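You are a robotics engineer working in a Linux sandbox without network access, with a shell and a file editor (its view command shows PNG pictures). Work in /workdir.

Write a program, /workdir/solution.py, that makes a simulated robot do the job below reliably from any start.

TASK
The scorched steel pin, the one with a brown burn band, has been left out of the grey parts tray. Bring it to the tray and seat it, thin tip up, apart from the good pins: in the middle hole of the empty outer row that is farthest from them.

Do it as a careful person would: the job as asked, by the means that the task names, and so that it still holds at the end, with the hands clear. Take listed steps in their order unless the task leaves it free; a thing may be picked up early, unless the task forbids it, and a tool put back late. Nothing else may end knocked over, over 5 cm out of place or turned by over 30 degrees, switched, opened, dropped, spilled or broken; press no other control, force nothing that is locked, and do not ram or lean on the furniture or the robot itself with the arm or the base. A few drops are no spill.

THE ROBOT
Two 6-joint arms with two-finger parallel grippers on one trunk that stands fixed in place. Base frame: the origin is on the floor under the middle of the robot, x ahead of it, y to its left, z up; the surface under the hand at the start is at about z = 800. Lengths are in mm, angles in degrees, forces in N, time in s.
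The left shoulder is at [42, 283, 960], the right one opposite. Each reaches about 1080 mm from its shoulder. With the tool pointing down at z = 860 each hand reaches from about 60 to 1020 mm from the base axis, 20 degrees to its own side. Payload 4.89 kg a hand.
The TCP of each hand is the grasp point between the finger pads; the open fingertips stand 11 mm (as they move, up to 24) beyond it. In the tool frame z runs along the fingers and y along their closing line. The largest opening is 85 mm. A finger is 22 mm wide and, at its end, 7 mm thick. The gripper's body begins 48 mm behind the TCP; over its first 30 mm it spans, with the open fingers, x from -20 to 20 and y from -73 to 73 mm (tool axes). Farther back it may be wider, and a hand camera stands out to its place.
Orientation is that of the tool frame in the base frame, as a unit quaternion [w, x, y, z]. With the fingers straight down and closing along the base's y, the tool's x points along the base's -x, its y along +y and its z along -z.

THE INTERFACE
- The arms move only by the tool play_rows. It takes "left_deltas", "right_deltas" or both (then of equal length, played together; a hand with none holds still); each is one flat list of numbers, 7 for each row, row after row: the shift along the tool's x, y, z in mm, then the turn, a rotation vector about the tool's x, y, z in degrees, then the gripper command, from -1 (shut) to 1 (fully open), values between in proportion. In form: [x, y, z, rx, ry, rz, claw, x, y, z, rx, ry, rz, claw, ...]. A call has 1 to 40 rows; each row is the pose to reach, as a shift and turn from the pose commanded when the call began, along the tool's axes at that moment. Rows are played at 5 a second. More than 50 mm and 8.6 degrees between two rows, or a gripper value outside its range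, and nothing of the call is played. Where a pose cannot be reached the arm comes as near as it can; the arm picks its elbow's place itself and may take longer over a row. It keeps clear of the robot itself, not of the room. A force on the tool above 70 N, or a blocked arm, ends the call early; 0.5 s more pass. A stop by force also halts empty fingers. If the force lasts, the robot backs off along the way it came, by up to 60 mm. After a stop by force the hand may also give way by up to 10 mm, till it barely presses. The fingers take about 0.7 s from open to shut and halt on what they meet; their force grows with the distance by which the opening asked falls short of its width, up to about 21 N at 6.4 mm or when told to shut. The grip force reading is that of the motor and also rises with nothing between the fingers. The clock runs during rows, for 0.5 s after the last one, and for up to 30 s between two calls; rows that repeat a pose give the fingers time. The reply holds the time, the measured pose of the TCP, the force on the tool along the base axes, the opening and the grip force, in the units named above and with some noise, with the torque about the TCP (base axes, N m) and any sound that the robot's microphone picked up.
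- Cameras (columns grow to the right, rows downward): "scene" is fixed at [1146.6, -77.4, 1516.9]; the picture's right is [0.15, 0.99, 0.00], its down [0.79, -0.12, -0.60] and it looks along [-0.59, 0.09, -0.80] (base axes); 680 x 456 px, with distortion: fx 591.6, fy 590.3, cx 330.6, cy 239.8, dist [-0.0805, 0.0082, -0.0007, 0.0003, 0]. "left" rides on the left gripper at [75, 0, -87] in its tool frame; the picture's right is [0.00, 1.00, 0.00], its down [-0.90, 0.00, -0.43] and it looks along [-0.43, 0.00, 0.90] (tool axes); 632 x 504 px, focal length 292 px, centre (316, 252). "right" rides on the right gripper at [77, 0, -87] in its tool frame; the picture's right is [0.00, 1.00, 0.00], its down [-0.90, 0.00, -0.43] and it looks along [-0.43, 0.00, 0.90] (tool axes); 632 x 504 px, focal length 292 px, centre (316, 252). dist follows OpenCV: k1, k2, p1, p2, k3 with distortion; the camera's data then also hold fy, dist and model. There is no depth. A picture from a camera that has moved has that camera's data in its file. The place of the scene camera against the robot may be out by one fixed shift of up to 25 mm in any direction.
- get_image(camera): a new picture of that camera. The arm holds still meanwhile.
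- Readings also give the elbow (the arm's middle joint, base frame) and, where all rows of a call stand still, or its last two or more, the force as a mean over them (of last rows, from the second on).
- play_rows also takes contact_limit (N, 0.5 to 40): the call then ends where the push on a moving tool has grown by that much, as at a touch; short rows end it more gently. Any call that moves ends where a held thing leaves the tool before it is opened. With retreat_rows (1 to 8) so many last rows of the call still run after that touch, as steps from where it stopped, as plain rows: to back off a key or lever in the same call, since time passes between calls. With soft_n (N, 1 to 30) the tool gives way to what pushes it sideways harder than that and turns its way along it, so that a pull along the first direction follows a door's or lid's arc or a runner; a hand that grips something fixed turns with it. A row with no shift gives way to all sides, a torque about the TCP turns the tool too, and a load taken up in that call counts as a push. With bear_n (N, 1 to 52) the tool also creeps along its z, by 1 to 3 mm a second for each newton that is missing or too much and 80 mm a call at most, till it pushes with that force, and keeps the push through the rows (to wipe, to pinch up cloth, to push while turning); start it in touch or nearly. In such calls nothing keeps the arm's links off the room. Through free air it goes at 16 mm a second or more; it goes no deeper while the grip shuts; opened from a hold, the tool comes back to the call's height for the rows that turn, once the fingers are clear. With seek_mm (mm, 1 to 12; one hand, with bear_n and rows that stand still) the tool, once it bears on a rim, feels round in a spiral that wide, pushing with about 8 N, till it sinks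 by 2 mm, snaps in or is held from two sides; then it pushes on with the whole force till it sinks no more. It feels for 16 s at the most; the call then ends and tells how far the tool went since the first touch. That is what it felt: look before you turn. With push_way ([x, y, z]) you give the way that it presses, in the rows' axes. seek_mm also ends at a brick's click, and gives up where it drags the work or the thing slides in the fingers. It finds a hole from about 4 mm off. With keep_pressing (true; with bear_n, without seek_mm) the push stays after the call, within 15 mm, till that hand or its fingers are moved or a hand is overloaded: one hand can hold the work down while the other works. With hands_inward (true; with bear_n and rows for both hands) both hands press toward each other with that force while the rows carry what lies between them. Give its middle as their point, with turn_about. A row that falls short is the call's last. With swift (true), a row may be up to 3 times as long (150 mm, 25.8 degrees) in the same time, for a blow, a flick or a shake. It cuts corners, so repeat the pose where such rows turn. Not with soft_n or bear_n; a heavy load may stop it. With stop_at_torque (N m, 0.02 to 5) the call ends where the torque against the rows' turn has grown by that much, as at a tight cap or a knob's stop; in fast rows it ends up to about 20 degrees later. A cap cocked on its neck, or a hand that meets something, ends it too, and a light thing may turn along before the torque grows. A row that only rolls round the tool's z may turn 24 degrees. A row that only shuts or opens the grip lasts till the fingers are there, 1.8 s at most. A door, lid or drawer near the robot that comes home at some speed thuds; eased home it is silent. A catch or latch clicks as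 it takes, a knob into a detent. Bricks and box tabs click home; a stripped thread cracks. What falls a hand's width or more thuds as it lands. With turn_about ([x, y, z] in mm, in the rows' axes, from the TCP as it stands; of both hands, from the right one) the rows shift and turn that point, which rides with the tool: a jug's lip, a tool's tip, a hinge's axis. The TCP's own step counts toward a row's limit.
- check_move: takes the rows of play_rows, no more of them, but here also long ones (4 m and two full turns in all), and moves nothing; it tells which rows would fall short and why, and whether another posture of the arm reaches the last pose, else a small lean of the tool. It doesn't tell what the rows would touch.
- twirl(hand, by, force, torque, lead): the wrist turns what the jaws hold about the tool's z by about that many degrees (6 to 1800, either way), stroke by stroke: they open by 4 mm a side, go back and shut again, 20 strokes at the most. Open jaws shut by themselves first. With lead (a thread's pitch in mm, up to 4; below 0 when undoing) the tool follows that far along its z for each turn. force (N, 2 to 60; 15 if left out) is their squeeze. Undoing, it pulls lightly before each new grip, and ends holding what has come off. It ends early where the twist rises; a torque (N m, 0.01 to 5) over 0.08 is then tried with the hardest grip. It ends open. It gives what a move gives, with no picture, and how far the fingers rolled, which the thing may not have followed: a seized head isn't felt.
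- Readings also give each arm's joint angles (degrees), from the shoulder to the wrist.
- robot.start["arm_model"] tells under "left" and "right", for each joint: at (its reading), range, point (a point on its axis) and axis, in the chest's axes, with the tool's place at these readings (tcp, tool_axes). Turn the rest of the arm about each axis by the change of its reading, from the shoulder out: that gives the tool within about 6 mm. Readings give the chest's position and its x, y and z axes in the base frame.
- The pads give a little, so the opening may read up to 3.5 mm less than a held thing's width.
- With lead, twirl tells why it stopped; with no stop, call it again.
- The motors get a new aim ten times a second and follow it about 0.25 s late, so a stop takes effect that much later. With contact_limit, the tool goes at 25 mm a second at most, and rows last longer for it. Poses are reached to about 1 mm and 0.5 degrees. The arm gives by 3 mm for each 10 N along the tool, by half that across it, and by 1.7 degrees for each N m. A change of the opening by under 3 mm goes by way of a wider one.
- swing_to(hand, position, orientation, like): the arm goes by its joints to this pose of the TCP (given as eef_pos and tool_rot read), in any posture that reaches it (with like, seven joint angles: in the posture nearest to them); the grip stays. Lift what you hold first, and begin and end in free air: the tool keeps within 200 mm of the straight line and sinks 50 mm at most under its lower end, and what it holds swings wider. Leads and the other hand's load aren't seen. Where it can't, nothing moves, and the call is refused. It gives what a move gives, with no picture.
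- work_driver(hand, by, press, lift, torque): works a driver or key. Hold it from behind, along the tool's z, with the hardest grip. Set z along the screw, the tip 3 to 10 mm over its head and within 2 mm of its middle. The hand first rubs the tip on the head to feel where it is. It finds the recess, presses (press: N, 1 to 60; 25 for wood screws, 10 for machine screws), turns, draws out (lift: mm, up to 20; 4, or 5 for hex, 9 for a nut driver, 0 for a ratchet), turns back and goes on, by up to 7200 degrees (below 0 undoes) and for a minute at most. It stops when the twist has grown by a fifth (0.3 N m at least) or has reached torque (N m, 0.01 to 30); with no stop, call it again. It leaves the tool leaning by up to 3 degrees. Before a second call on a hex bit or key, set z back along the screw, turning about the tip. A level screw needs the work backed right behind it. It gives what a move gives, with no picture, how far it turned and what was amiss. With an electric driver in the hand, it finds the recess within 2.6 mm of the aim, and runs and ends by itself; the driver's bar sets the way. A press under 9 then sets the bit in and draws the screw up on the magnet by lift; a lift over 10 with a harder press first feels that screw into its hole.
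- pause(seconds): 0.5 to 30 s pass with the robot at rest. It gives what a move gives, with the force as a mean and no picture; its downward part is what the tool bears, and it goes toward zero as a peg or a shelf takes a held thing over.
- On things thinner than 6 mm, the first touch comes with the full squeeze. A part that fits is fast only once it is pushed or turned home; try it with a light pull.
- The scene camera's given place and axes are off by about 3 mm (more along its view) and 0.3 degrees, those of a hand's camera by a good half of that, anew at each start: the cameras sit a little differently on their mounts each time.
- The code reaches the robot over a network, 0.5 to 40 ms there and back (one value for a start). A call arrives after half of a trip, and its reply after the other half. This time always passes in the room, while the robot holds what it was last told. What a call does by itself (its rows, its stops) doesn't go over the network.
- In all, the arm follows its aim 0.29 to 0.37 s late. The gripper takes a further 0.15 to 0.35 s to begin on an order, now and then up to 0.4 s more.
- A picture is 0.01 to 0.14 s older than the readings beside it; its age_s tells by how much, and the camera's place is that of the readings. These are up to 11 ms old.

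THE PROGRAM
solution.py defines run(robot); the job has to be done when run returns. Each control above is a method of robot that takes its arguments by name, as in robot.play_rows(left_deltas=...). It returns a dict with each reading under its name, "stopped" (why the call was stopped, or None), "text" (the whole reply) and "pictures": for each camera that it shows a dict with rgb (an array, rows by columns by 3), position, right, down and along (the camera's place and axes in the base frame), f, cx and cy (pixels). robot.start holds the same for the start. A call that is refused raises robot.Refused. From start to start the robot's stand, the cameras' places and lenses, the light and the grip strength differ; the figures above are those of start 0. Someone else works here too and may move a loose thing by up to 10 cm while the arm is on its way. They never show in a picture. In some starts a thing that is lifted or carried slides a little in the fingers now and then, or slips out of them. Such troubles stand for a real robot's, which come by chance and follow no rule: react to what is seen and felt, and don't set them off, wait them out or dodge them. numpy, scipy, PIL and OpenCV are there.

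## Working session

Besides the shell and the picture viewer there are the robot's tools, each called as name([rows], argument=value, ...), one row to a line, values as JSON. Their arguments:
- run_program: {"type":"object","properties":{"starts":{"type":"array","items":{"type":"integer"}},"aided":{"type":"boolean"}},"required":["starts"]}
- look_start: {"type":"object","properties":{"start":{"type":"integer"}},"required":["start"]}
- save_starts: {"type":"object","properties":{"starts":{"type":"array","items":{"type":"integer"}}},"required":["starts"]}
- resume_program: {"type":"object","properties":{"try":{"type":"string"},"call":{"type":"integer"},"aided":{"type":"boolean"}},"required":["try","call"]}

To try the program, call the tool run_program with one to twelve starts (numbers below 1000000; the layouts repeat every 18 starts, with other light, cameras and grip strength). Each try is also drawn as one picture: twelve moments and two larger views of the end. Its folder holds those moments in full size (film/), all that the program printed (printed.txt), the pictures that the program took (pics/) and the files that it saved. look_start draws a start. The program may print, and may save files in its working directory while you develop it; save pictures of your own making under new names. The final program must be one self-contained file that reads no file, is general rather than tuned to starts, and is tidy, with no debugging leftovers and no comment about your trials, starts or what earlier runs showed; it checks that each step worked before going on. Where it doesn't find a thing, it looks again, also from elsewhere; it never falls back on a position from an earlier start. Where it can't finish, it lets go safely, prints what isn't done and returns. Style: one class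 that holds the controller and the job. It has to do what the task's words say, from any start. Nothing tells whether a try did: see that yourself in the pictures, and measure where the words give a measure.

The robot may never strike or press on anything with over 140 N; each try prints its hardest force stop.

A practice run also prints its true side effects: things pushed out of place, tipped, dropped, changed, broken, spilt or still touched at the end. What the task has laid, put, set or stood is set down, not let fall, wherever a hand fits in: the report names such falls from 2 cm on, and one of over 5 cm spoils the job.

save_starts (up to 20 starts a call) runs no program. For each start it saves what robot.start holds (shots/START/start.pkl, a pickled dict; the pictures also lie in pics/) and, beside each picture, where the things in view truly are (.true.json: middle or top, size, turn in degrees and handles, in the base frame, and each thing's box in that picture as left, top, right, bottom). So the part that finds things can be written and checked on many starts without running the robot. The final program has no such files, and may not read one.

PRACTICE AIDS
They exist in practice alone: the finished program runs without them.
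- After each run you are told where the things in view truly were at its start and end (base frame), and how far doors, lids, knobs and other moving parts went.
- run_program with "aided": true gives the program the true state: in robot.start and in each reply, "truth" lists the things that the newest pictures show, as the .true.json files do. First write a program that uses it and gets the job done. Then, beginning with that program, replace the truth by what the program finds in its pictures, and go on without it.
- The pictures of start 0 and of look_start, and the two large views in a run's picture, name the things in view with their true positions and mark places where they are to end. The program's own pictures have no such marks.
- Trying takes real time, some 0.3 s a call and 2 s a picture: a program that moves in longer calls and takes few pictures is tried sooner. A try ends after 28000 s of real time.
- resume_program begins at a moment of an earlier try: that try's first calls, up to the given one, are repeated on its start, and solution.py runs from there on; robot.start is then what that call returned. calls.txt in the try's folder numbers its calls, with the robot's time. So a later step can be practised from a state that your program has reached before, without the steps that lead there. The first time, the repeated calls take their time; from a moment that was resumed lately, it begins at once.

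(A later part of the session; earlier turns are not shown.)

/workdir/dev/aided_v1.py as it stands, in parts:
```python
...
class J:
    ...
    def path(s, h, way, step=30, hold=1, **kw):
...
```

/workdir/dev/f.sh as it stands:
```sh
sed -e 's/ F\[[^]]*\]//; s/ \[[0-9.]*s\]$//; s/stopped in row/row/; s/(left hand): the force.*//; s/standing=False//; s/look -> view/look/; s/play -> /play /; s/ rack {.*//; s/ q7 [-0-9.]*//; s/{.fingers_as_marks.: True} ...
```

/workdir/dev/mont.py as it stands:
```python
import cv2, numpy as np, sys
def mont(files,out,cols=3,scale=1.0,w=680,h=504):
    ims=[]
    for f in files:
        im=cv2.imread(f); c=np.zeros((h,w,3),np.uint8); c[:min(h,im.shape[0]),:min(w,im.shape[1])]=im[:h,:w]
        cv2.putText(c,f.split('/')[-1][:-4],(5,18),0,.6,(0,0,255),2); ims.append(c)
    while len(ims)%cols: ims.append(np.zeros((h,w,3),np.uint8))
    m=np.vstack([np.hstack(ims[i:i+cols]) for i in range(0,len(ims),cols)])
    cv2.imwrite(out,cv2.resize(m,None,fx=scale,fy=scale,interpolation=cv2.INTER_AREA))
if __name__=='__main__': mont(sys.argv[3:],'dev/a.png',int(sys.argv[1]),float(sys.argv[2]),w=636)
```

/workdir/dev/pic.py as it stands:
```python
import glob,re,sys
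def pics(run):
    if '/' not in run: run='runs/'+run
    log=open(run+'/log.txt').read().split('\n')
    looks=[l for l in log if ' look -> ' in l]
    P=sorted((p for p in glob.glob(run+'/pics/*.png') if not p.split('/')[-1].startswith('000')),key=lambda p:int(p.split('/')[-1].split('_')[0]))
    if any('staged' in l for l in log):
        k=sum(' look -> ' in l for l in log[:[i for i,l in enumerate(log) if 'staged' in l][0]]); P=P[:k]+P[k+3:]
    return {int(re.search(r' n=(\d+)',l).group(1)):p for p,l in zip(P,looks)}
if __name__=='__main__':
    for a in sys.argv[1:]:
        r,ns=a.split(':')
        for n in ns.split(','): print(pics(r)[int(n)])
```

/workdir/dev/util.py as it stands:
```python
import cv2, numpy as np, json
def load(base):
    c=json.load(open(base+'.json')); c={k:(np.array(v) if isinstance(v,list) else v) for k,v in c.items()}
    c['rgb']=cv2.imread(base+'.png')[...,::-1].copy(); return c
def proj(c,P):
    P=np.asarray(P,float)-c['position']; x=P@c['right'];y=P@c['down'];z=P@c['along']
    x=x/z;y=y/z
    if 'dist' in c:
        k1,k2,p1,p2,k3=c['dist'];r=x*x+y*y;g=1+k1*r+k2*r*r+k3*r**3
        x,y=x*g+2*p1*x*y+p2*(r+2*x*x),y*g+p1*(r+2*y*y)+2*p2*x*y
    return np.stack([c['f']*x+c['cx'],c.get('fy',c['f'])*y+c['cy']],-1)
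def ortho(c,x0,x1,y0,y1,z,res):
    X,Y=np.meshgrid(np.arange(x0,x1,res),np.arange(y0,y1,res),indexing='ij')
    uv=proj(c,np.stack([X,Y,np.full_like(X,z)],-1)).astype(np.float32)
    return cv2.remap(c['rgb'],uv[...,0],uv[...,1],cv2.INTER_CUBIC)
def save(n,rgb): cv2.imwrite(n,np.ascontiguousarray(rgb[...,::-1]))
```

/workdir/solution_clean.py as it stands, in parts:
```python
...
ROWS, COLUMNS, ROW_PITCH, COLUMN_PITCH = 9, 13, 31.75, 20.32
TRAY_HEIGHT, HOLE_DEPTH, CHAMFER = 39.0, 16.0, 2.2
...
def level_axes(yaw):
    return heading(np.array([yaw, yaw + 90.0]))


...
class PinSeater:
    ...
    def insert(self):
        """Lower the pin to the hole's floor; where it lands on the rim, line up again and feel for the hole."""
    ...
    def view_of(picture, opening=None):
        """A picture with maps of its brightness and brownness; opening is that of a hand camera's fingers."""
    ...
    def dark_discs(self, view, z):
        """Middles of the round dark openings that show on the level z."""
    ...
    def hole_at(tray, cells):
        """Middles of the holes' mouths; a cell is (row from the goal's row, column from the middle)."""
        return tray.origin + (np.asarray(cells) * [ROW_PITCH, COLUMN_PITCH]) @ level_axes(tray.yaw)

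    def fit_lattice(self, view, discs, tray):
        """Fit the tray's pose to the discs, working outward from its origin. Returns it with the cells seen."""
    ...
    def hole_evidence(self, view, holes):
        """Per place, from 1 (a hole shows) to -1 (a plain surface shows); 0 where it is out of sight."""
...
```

View /workdir/dev/a.png

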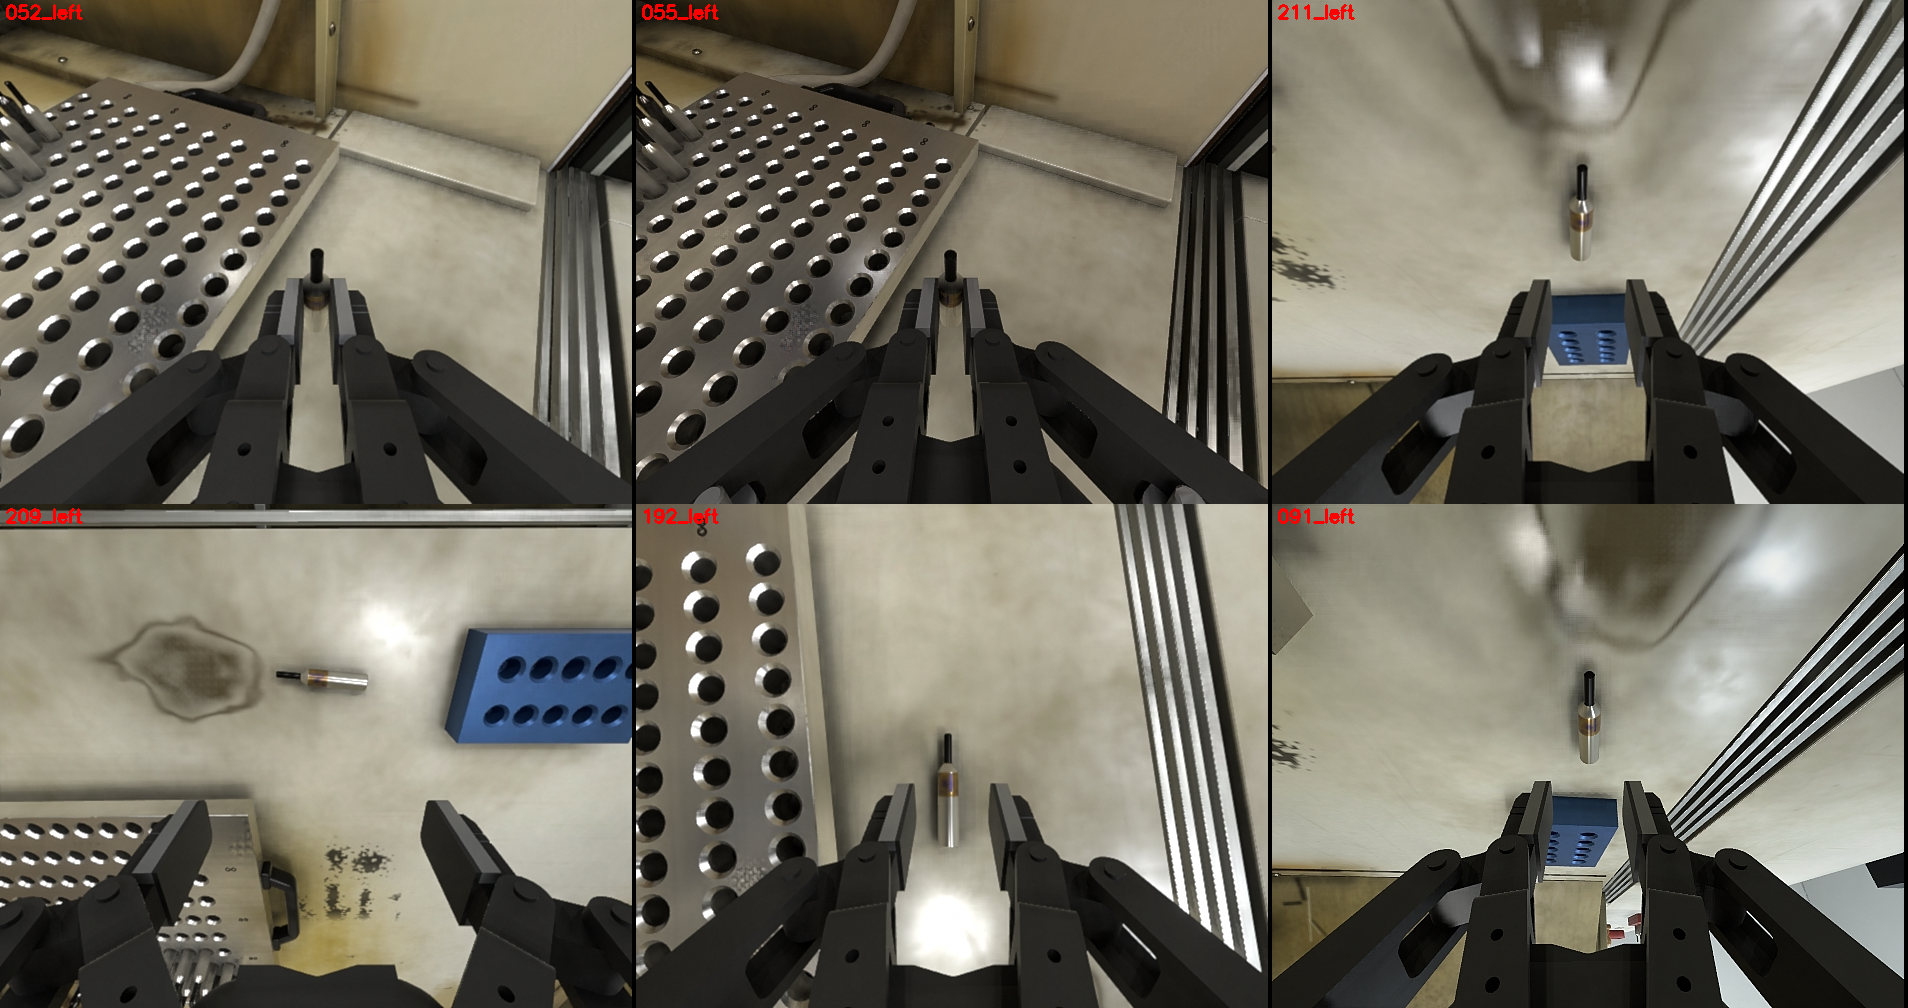

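```bash
cd /workdir && cat > dev/t_dbg.py <<'E'
exec(open('dev/t_spot.py').read().split('def job')[0])
from pic import pics
np.set_printoptions(precision=2,suppress=True,linewidth=200)
for run,n,o,sh in (('012_start214',40,[919.9,-124.5,841.0],[.5,-1.5]),('012_start214',115,[920.4,-125.2,842.0],[.5,-1.5]),('012_start218',43,[928.9,-127.5,836.1],[-1.3,-2.2]),('012_start218',47,[930.1,-127.0,838.1],[-1.3,-2.2])):
    v=P.view_of(load(pics(run)[n][:-4]),12.); v.centre+=sh
    P.tray=NS(origin=np.array(o),yaw=1.0,first_filled_row=6)
    discs = P.dark_discs(v, P.tray.origin[2] - CHAMFER); tray,cells=P.fit_lattice(v,discs,P.tray)
    print(len(discs),len(cells),tray); print(cells.T.astype(int))
    loc=(discs-P.tray.origin)@level_axes(1.0).T; print((loc-np.round(loc/[ROW_PITCH,COLUMN_PITCH])*[ROW_PITCH,COLUMN_PITCH]).T)
    rim = [(0, column) for column in range(-6, 7)] + [(row, end) for row in (1, 2) for end in (-6, 6)]
    print(P.hole_evidence(v,P.hole_at(tray,rim)))
E
python3 dev/t_dbg.py
```

```text
64 0 namespace(origin=array([ 919.9, -124.5,  841. ]), yaw=1.0, first_filled_row=6)
[]
[[4.93 5.01 4.78 4.9  5.35 5.2  5.38 6.51 4.87 5.08 6.49 7.29 7.3  5.73 6.5  5.76 8.   5.08 5.32 7.29 5.74 6.44 4.91 5.15 5.64 5.55 6.52 5.65 7.97 5.75 7.18 4.96 7.9  6.38 5.39 5.28 5.78 5.01 7.05
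  7.84 6.98 5.72 6.33 8.68 6.51 8.35 5.43 5.88 5.76 7.12 7.62 7.12 7.01 7.83 6.31 7.76 6.4  8.35 7.75 9.22 8.41 8.22 9.09 9.06]
 [1.53 1.36 1.7  1.32 1.48 1.69 1.3  1.78 1.26 1.87 1.64 1.73 1.9  1.37 2.05 1.64 1.75 1.77 1.18 2.01 2.25 1.41 1.12 2.06 1.86 1.89 2.16 2.05 1.91 1.36 1.48 1.01 1.55 1.37 1.25 1.03 1.23 0.72 1.29
  1.52 1.43 1.12 1.31 1.61 1.24 1.25 0.94 1.16 1.01 0.83 1.28 1.21 1.07 0.84 1.05 1.18 0.95 1.39 1.41 1.14 1.15 0.89 1.27 1.27]]
[ 1.    1.    1.    1.    1.    0.41  0.84  0.3  -0.   -0.   -0.   -0.   -0.    0.97 -0.    0.64 -0.  ]
63 0 namespace(origin=array([ 920.4, -125.2,  842. ]), yaw=1.0, first_filled_row=6)
[]
[[4.32 4.3  4.13 4.22 4.52 4.4  4.51 4.27 5.32 5.97 4.62 5.91 4.22 5.36 5.29 4.7  4.67 4.3  4.27 4.71 5.2  5.93 4.53 4.68 4.28 6.41 4.84 4.64 5.84 4.55 5.27 5.21 4.25 6.41 4.53 4.32 4.8  5.26 5.64
  4.78 5.61 6.26 4.56 5.31 6.85 4.95 6.74 5.79 5.23 5.67 4.89 6.11 6.28 6.26 5.77 5.35 6.64 6.89 7.33 6.65 6.31 7.48 7.34]
 [2.02 2.21 2.14 2.09 2.17 2.32 2.15 2.31 2.43 2.28 2.21 2.5  2.19 2.31 2.43 2.22 2.3  2.27 2.33 2.41 2.12 2.52 2.35 2.3  2.14 2.36 2.22 2.32 2.27 2.12 2.39 2.1  2.17 2.41 2.11 2.14 2.17 2.27 2.21
  2.18 2.27 2.2  2.18 2.32 2.4  2.15 2.16 2.44 2.22 2.07 2.24 2.23 2.23 2.43 2.39 2.12 2.4  2.24 2.34 2.29 2.33 2.38 2.39]]
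[ 1.    1.    1.    1.    1.    1.    1.    1.    0.   -0.   -0.   -0.   -0.    0.88 -0.    0.11 -0.  ]
66 0 namespace(origin=array([ 928.9, -127.5,  836.1]), yaw=1.0, first_filled_row=6)
[]
[[-3.74 -3.8  -3.97 -4.19 -4.21 -4.   -4.12 -4.12 -4.07 -3.81 -4.21 -4.75 -4.19 -4.7  -4.94 -4.56 -4.5  -4.62 -4.83 -4.2  -4.31 -4.99 -4.42 -4.55 -4.51 -4.57 -4.62 -4.52 -4.62 -3.98 -4.58 -4.82
  -4.41 -5.1  -4.89 -3.96 -4.58 -4.88 -4.55 -5.01 -5.33 -5.54 -5.13 -4.33 -4.28 -4.76 -5.05 -6.08 -5.59 -4.93 -6.4  -5.58 -5.78 -5.05 -5.28 -6.22 -5.2  -5.38 -5.77 -5.81 -5.32 -5.57 -5.93 -6.06
  -5.86 -5.97]
 [ 1.98  1.66  2.46  2.17  1.84  2.85  0.76  1.12  0.68  1.35  2.54  1.74  1.45  1.99  1.99  1.72  1.45  2.23  2.31  3.81  2.88  2.42  1.03  1.94  2.65  3.89  1.94  3.57  1.63  3.24  2.96  2.23
   3.24  2.66  2.54  3.56  1.31  3.48  1.57  2.69  2.77  2.99  3.08  1.25  1.02  3.27  3.89  4.29  3.82  3.02  3.74  3.58  3.9   3.33  3.31  4.38  3.49  3.08  3.5   4.04  3.75  3.35  3.32  3.93
   3.47  3.61]]
[-1.   -1.   -1.   -1.   -1.   -1.   -1.   -0.37  0.   -0.   -0.   -0.   -0.   -1.   -0.   -1.   -0.  ]
64 0 namespace(origin=array([ 930.1, -127. ,  838.1]), yaw=1.0, first_filled_row=6)
[]
[[ -5.81  -5.93  -6.61  -6.66  -5.83  -6.09  -6.54  -6.95  -8.64  -6.73  -8.25  -6.59  -6.36  -8.14  -8.86  -7.41  -8.37  -8.07  -6.67  -8.92  -7.37  -7.45  -7.61  -6.96  -7.92  -7.7   -9.16  -8.05
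   -7.35  -6.16  -7.07  -6.76  -7.45  -7.87  -7.98  -9.95  -7.17  -6.16  -8.59  -8.83  -7.11  -7.7   -9.7   -7.98  -7.64  -8.14  -9.77  -8.23  -9.18  -9.71 -11.37  -8.49  -9.01  -9.2  -10.78 -11.35
   -9.36  -9.4  -10.17  -8.56 -10.16 -10.27 -10.75 -10.66]
 [  1.72   2.96   2.39   1.8    1.08   3.64   0.6   -0.31   1.33   3.01   1.83   1.22   5.38   1.37   1.9    2.54   2.54   0.94   3.54   2.57   1.87   3.06   0.29   4.88   1.87   4.69   3.21   3.05
    1.28   4.2    5.32   4.27   3.68   1.29   2.41   3.64   0.81   4.86   3.1    3.67   0.22   0.75   3.23   5.33   4.22   3.71   5.36   4.18   5.29   4.67   4.92   4.74   4.21   4.75   5.63   5.57
    4.34   3.64   5.43   5.28   4.27   4.75   5.02   4.14]]
[-1. -1. -1. -1. -1. -1. -1. -1. -0. -0. -0. -0. -0. -1. -0. -1. -0.]
```

```bash
cd /workdir && cat runs/012_start216/log.txt | sh dev/f.sh | grep -v "fit_held\|play False" | sed -n 14,75p
```

```text
35.5 look () {} n=19 w=12.2 shifts= TRUE [770.0, 105.0, 855.0] 45.0 1
35.5 measure_held_pin -> None {foot=[-26.5,0.2,41.6] axis=[0.85,-0.01,-0.53] width=12.20} foot-goal [-107.5,233.4,-13.8]
40.2 look () {} n=21 w=12.2 shifts= TRUE [814.0, -131.0, 883.0] 27.0 2
40.2 measure_held_pin -> None {foot=[-26.9,0.3,41.9] axis=[0.85,-0.01,-0.53] width=12.20} foot-goal [-63.5,-1.7,13.1]
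40.2 update_tray -> True {origin=[874.2,-127.9,836.1] yaw=0.51 first_filled_row=6}
48.0 look () {} n=26 w=4.6 shifts= TRUE [874.0, -127.0, 856.0] 33.0 1
48.0 measure_held_pin -> None {foot=[-30.0,-0.5,41.3] axis=[0.78,-0.01,-0.63] width=12.20} foot-goal [-0.2,2.6,5.2]
48.0 update_tray -> True {origin=[874.6,-127.4,836.1] yaw=0.52 first_filled_row=6}
52.4 look () {} n=30 w=4.6 shifts= TRUE [876.0, -130.0, 856.0] 34.0 8
52.4 measure_held_pin -> None {foot=[-31.0,-0.1,40.4] axis=[0.79,-0.01,-0.61] width=12.20} foot-goal [-0.7,1.5,5.9]
52.4 update_tray -> True {origin=[874.3,-127.4,835.8] yaw=0.60 first_filled_row=6}
55.5 look () {} n=33 w=5.0 shifts= TRUE [876.0, -130.0, 857.0] 34.0 9
55.5 measure_held_pin -> None {foot=[-31.9,0.9,38.8] axis=[0.81,-0.0,-0.59] width=12.20} foot-goal [-2.0,0.7,7.0]
55.5 update_tray -> True {origin=[874.3,-127.3,835.9] yaw=0.59 first_filled_row=6}
57.6 look () {} n=35 w=4.7 shifts= TRUE [876.0, -130.0, 858.0] 33.0 9
57.6 measure_held_pin -> None {foot=[-32.9,0.7,37.3] axis=[0.83,0.0,-0.56] width=12.20} foot-goal [-1.1,1.4,7.2]
57.6 update_tray -> True {origin=[874.5,-127.4,835.8] yaw=0.57 first_filled_row=6}
57.6 line_up -> None {foot=[-32.9,0.7,37.3] axis=[0.83,0.0,-0.56] width=12.20} foot-goal [-1.3,1.5,7.3]
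60.2 play True n=36 rows=25 {'contact_limit': 6} at [869.6, -116.0, 891.5] w4.7 row 6 
64.3 look () {} n=41 w=4.7 shifts= TRUE [877.0, -130.0, 858.0] 33.0 10
64.3 measure_held_pin -> None {foot=[-34.3,-0.5,36.1] axis=[0.84,0.0,-0.54] width=12.20} foot-goal [0.8,2.2,7.3]
64.3 update_tray -> True {origin=[874.4,-127.4,835.9] yaw=0.55 first_filled_row=6}
68.4 look () {} n=45 w=5.1 shifts= TRUE [877.0, -131.0, 858.0] 32.0 11
68.4 measure_held_pin -> None {foot=[-34.6,-0.5,35.7] axis=[0.85,0.0,-0.53] width=12.20} foot-goal [0.5,0.9,7.2]
68.4 update_tray -> True {origin=[874.5,-127.4,836.0] yaw=0.53 first_filled_row=6}
68.4 look () {} n=46 w=5.1 shifts= TRUE [877.0, -131.0, 858.0] 32.0 11
68.4 measure_held_pin -> None {foot=[-36.1,0.5,35.1] axis=[0.87,0.01,-0.5] width=12.20} foot-goal [-1.1,1.6,6.0]
68.4 update_tray -> True {origin=[874.6,-127.3,836.1] yaw=0.53 first_filled_row=6}
73.6 look () {} n=50 w=4.8 shifts= TRUE [877.0, -131.0, 859.0] 32.0 12
73.6 measure_held_pin -> None {foot=[-38.0,0.5,33.7] axis=[0.89,0.01,-0.46] width=12.20} foot-goal [-0.9,1.3,6.1]
73.6 update_tray -> True {origin=[874.4,-127.7,836.4] yaw=0.52 first_filled_row=6}
73.6 line_up -> None {foot=[-38.0,0.5,33.7] axis=[0.89,0.01,-0.46] width=12.20} foot-goal [-0.8,1.7,5.8]
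76.4 play True n=51 rows=24 {'contact_limit': 6} at [870.1, -115.7, 892.2] w4.8 row 6 
80.4 look () {} n=56 w=4.8 shifts= TRUE [878.0, -131.0, 861.0] 31.0 11
80.4 measure_held_pin -> None {foot=[-37.7,0.2,33.8] axis=[0.89,0.01,-0.46] width=12.20} foot-goal [0.5,0.7,7.5]
80.4 update_tray -> True {origin=[874.6,-127.5,836.6] yaw=0.49 first_filled_row=6}
80.4 line_up -> None {foot=[-37.7,0.2,33.8] axis=[0.89,0.01,-0.46] width=12.20} foot-goal [0.3,0.5,7.4]
83.3 play !! the pin slipped out of the fingers
83.3 insert !! the pin slipped out of the fingers
94.1 look () {} n=61 w=85.2 shifts= TRUE [881.0, -131.0, 861.0] 33.0 16
94.1 spot_pin -> {foot=[875.5,-127.7,836.6] axis=[0.0,-0.01,1.0] match=0.7834973 standing=True} 
97.5 look () {} n=63 w=85.2 shifts= TRUE [881.0, -131.0, 861.0] 33.0 16
97.5 spot_pin -> {foot=[892.5,-133.8,820.6] axis=[-0.0,-0.0,1.0] match=0.6042086 standing=True} 
97.5 choose_grip -> {place=[880.3,-116.4,862.4] along=36.50 width=12.00 opening=32.00 for_seating=True rank=0} 
104.3 look () M n=65 w=32.1 shifts=['[-5.9,-1.0]', '[-5.1,-1.0]'] TRUE [881.0, -131.0, 861.0] 33.0 16
104.3 spot_pin -> None 
115.0 look () {} n=69 w=85.1 shifts= TRUE [881.0, -131.0, 861.0] 33.0 16
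115.0 spot_pin -> {foot=[893.1,-133.7,820.6] axis=[-0.0,-0.0,1.0] match=0.60779846 standing=True} 
115.0 choose_grip -> {place=[880.8,-116.4,862.4] along=36.50 width=12.00 opening=32.00 for_seating=True rank=0} 
121.7 look () M n=71 w=31.7 shifts=['[-5.1,-1.0]', '[-4.9,1.5]'] TRUE [881.0, -131.0, 861.0] 33.0 16
121.7 spot_pin -> None 
132.4 look () {} n=75 w=85.3 shifts= TRUE [881.0, -131.0, 861.0] 33.0 16
132.4 spot_pin -> {foot=[892.4,-134.0,820.6] axis=[-0.0,-0.0,1.0] match=0.5952705 standing=True} 
132.4 choose_grip -> {place=[880.1,-116.6,862.4] along=36.50 width=12.00 opening=32.00 for_seating=True rank=0} 
139.1 look () M n=77 w=32.0 shifts=['[-4.9,1.5]', '[-4.1,-2.5]'] TRUE [881.0, -131.0, 861.0] 33.0 16
139.1 spot_pin -> {foot=[883.2,-135.0,820.6] axis=[0.01,0.0,1.0] match=0.43029538 standing=True} 
139.1 choose_grip -> {place=[871.3,-117.4,862.4] along=36.50 width=12.00 opening=32.00 for_seating=True rank=0} 
141.8 look () M n=79 w=32.0 shifts=['[-4.1,-2.5]', '[-5.1,2.2]'] TRUE [881.0, -131.0, 861.0] 33.0 16
141.8 spot_pin -> {foot=[878.0,-128.1,836.6] axis=[0.01,0.0,1.0] match=0.6291882 standing=True} 
141.8 choose_grip -> {place=[866.2,-110.5,878.4] along=36.50 width=12.00 opening=32.00 for_seating=True rank=0} 
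144.6 look () M n=81 w=32.0 shifts=['[-4.1,-2.5]', '[-5.1,2.2]'] TRUE [881.0, -131.0, 861.0] 33.0 16
144.6 spot_pin -> {foot=[877.3,-128.4,836.6] axis=[0.02,0.01,1.0] match=0.68985236 standing=True} 
```

```bash
cd /workdir && cat runs/012_start218/log.txt | sh dev/f.sh | grep -v "fit_held\|play False" | tail -28; python3 dev/mont.py 3 1 $(python3 -c "
import sys; sys.path.insert(0,'dev')
from pic import pics
a=list(pics('012_start218').values()); b=list(pics('012_start216').values())
print(*a[-3:],*b[-3:])")
```

```text
357.6 spot_pin -> {foot=[882.2,-112.7,806.0] axis=[0.0,1.0,0.0] match=0.81319463 } 
360.3 look () {} n=172 w=85.0 shifts= TRUE [880.0, -79.0, 806.0] 180.0 90
360.3 spot_pin -> {foot=[881.9,-112.0,806.0] axis=[0.01,1.0,0.0] match=0.8247461 } 
360.3 choose_grip -> {place=[882.0,-84.6,827.3] along=22.00 width=12.00 opening=22.00 for_seating=False rank=40} 
366.7 look () M n=174 w=22.3 shifts=['[-2.0,-2.0]', '[-0.5,-2.8]'] TRUE [895.0, 14.0, 806.0] 0.0 90
366.7 spot_pin -> None 
375.8 look () {} n=178 w=85.5 shifts= TRUE [895.0, 14.0, 806.0] 0.0 90
375.8 spot_pin -> None 
379.2 look () {} n=180 w=85.5 shifts= TRUE [895.0, 14.0, 806.0] 0.0 90
379.2 spot_pin -> {foot=[895.2,-18.7,806.0] axis=[0.07,1.0,0.0] match=0.7020567 } 
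383.1 look () {} n=182 w=85.5 shifts= TRUE [895.0, 14.0, 806.0] 0.0 90
383.1 spot_pin -> {foot=[899.2,-18.0,806.0] axis=[-0.03,1.0,0.0] match=0.79957634 } 
383.1 choose_grip -> {place=[890.0,14.2,817.5] along=32.50 width=65.00 opening=76.00 for_seating=False rank=130} 
386.4 look () M n=184 w=76.0 shifts=['[-2.0,-2.0]', '[-0.5,-2.8]'] TRUE [895.0, 14.0, 806.0] 0.0 90
386.4 spot_pin -> {foot=[896.8,-18.2,806.0] axis=[-0.01,1.0,-0.0] match=0.760934 } 
386.4 choose_grip -> {place=[888.2,14.2,817.5] along=32.50 width=65.00 opening=76.00 for_seating=False rank=130} 
393.9 play True n=187 rows=18 {'contact_limit': 3} at [887.8, 14.7, 816.7] w76.0 row 9 
395.0 look () M n=189 w=76.0 shifts=['[-2.0,-2.0]', '[-0.5,-2.8]'] TRUE [895.0, 14.0, 806.0] 0.0 90
395.0 close_in !! the pin doesn't show between the fingers
400.6 look () {} n=193 w=85.0 shifts= TRUE [895.0, 14.0, 806.0] 0.0 90
400.6 spot_pin -> {foot=[897.0,-17.9,806.0] axis=[0.01,1.0,0.0] match=0.78873116 } 
400.6 choose_grip -> {place=[889.1,14.7,817.5] along=32.50 width=65.00 opening=76.00 for_seating=False rank=130} 
403.6 look () M n=195 w=75.9 shifts=['[-2.0,-2.0]', '[-0.5,-2.8]'] TRUE [895.0, 14.0, 806.0] 0.0 90
403.6 spot_pin -> {foot=[896.1,-18.3,806.0] axis=[-0.01,1.0,-0.0] match=0.7896416 } 
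403.6 choose_grip -> {place=[887.7,14.1,817.5] along=32.50 width=65.00 opening=76.00 for_seating=False rank=130} 
411.1 play True n=198 rows=18 {'contact_limit': 3} at [887.1, 14.9, 816.4] w75.9 row 10 
412.2 look () M n=200 w=75.9 shifts=['[-2.0,-2.0]', '[-0.5,-2.8]'] TRUE [895.0, 14.0, 806.0] 0.0 90
412.2 close_in !! the pin doesn't show between the fingers
```

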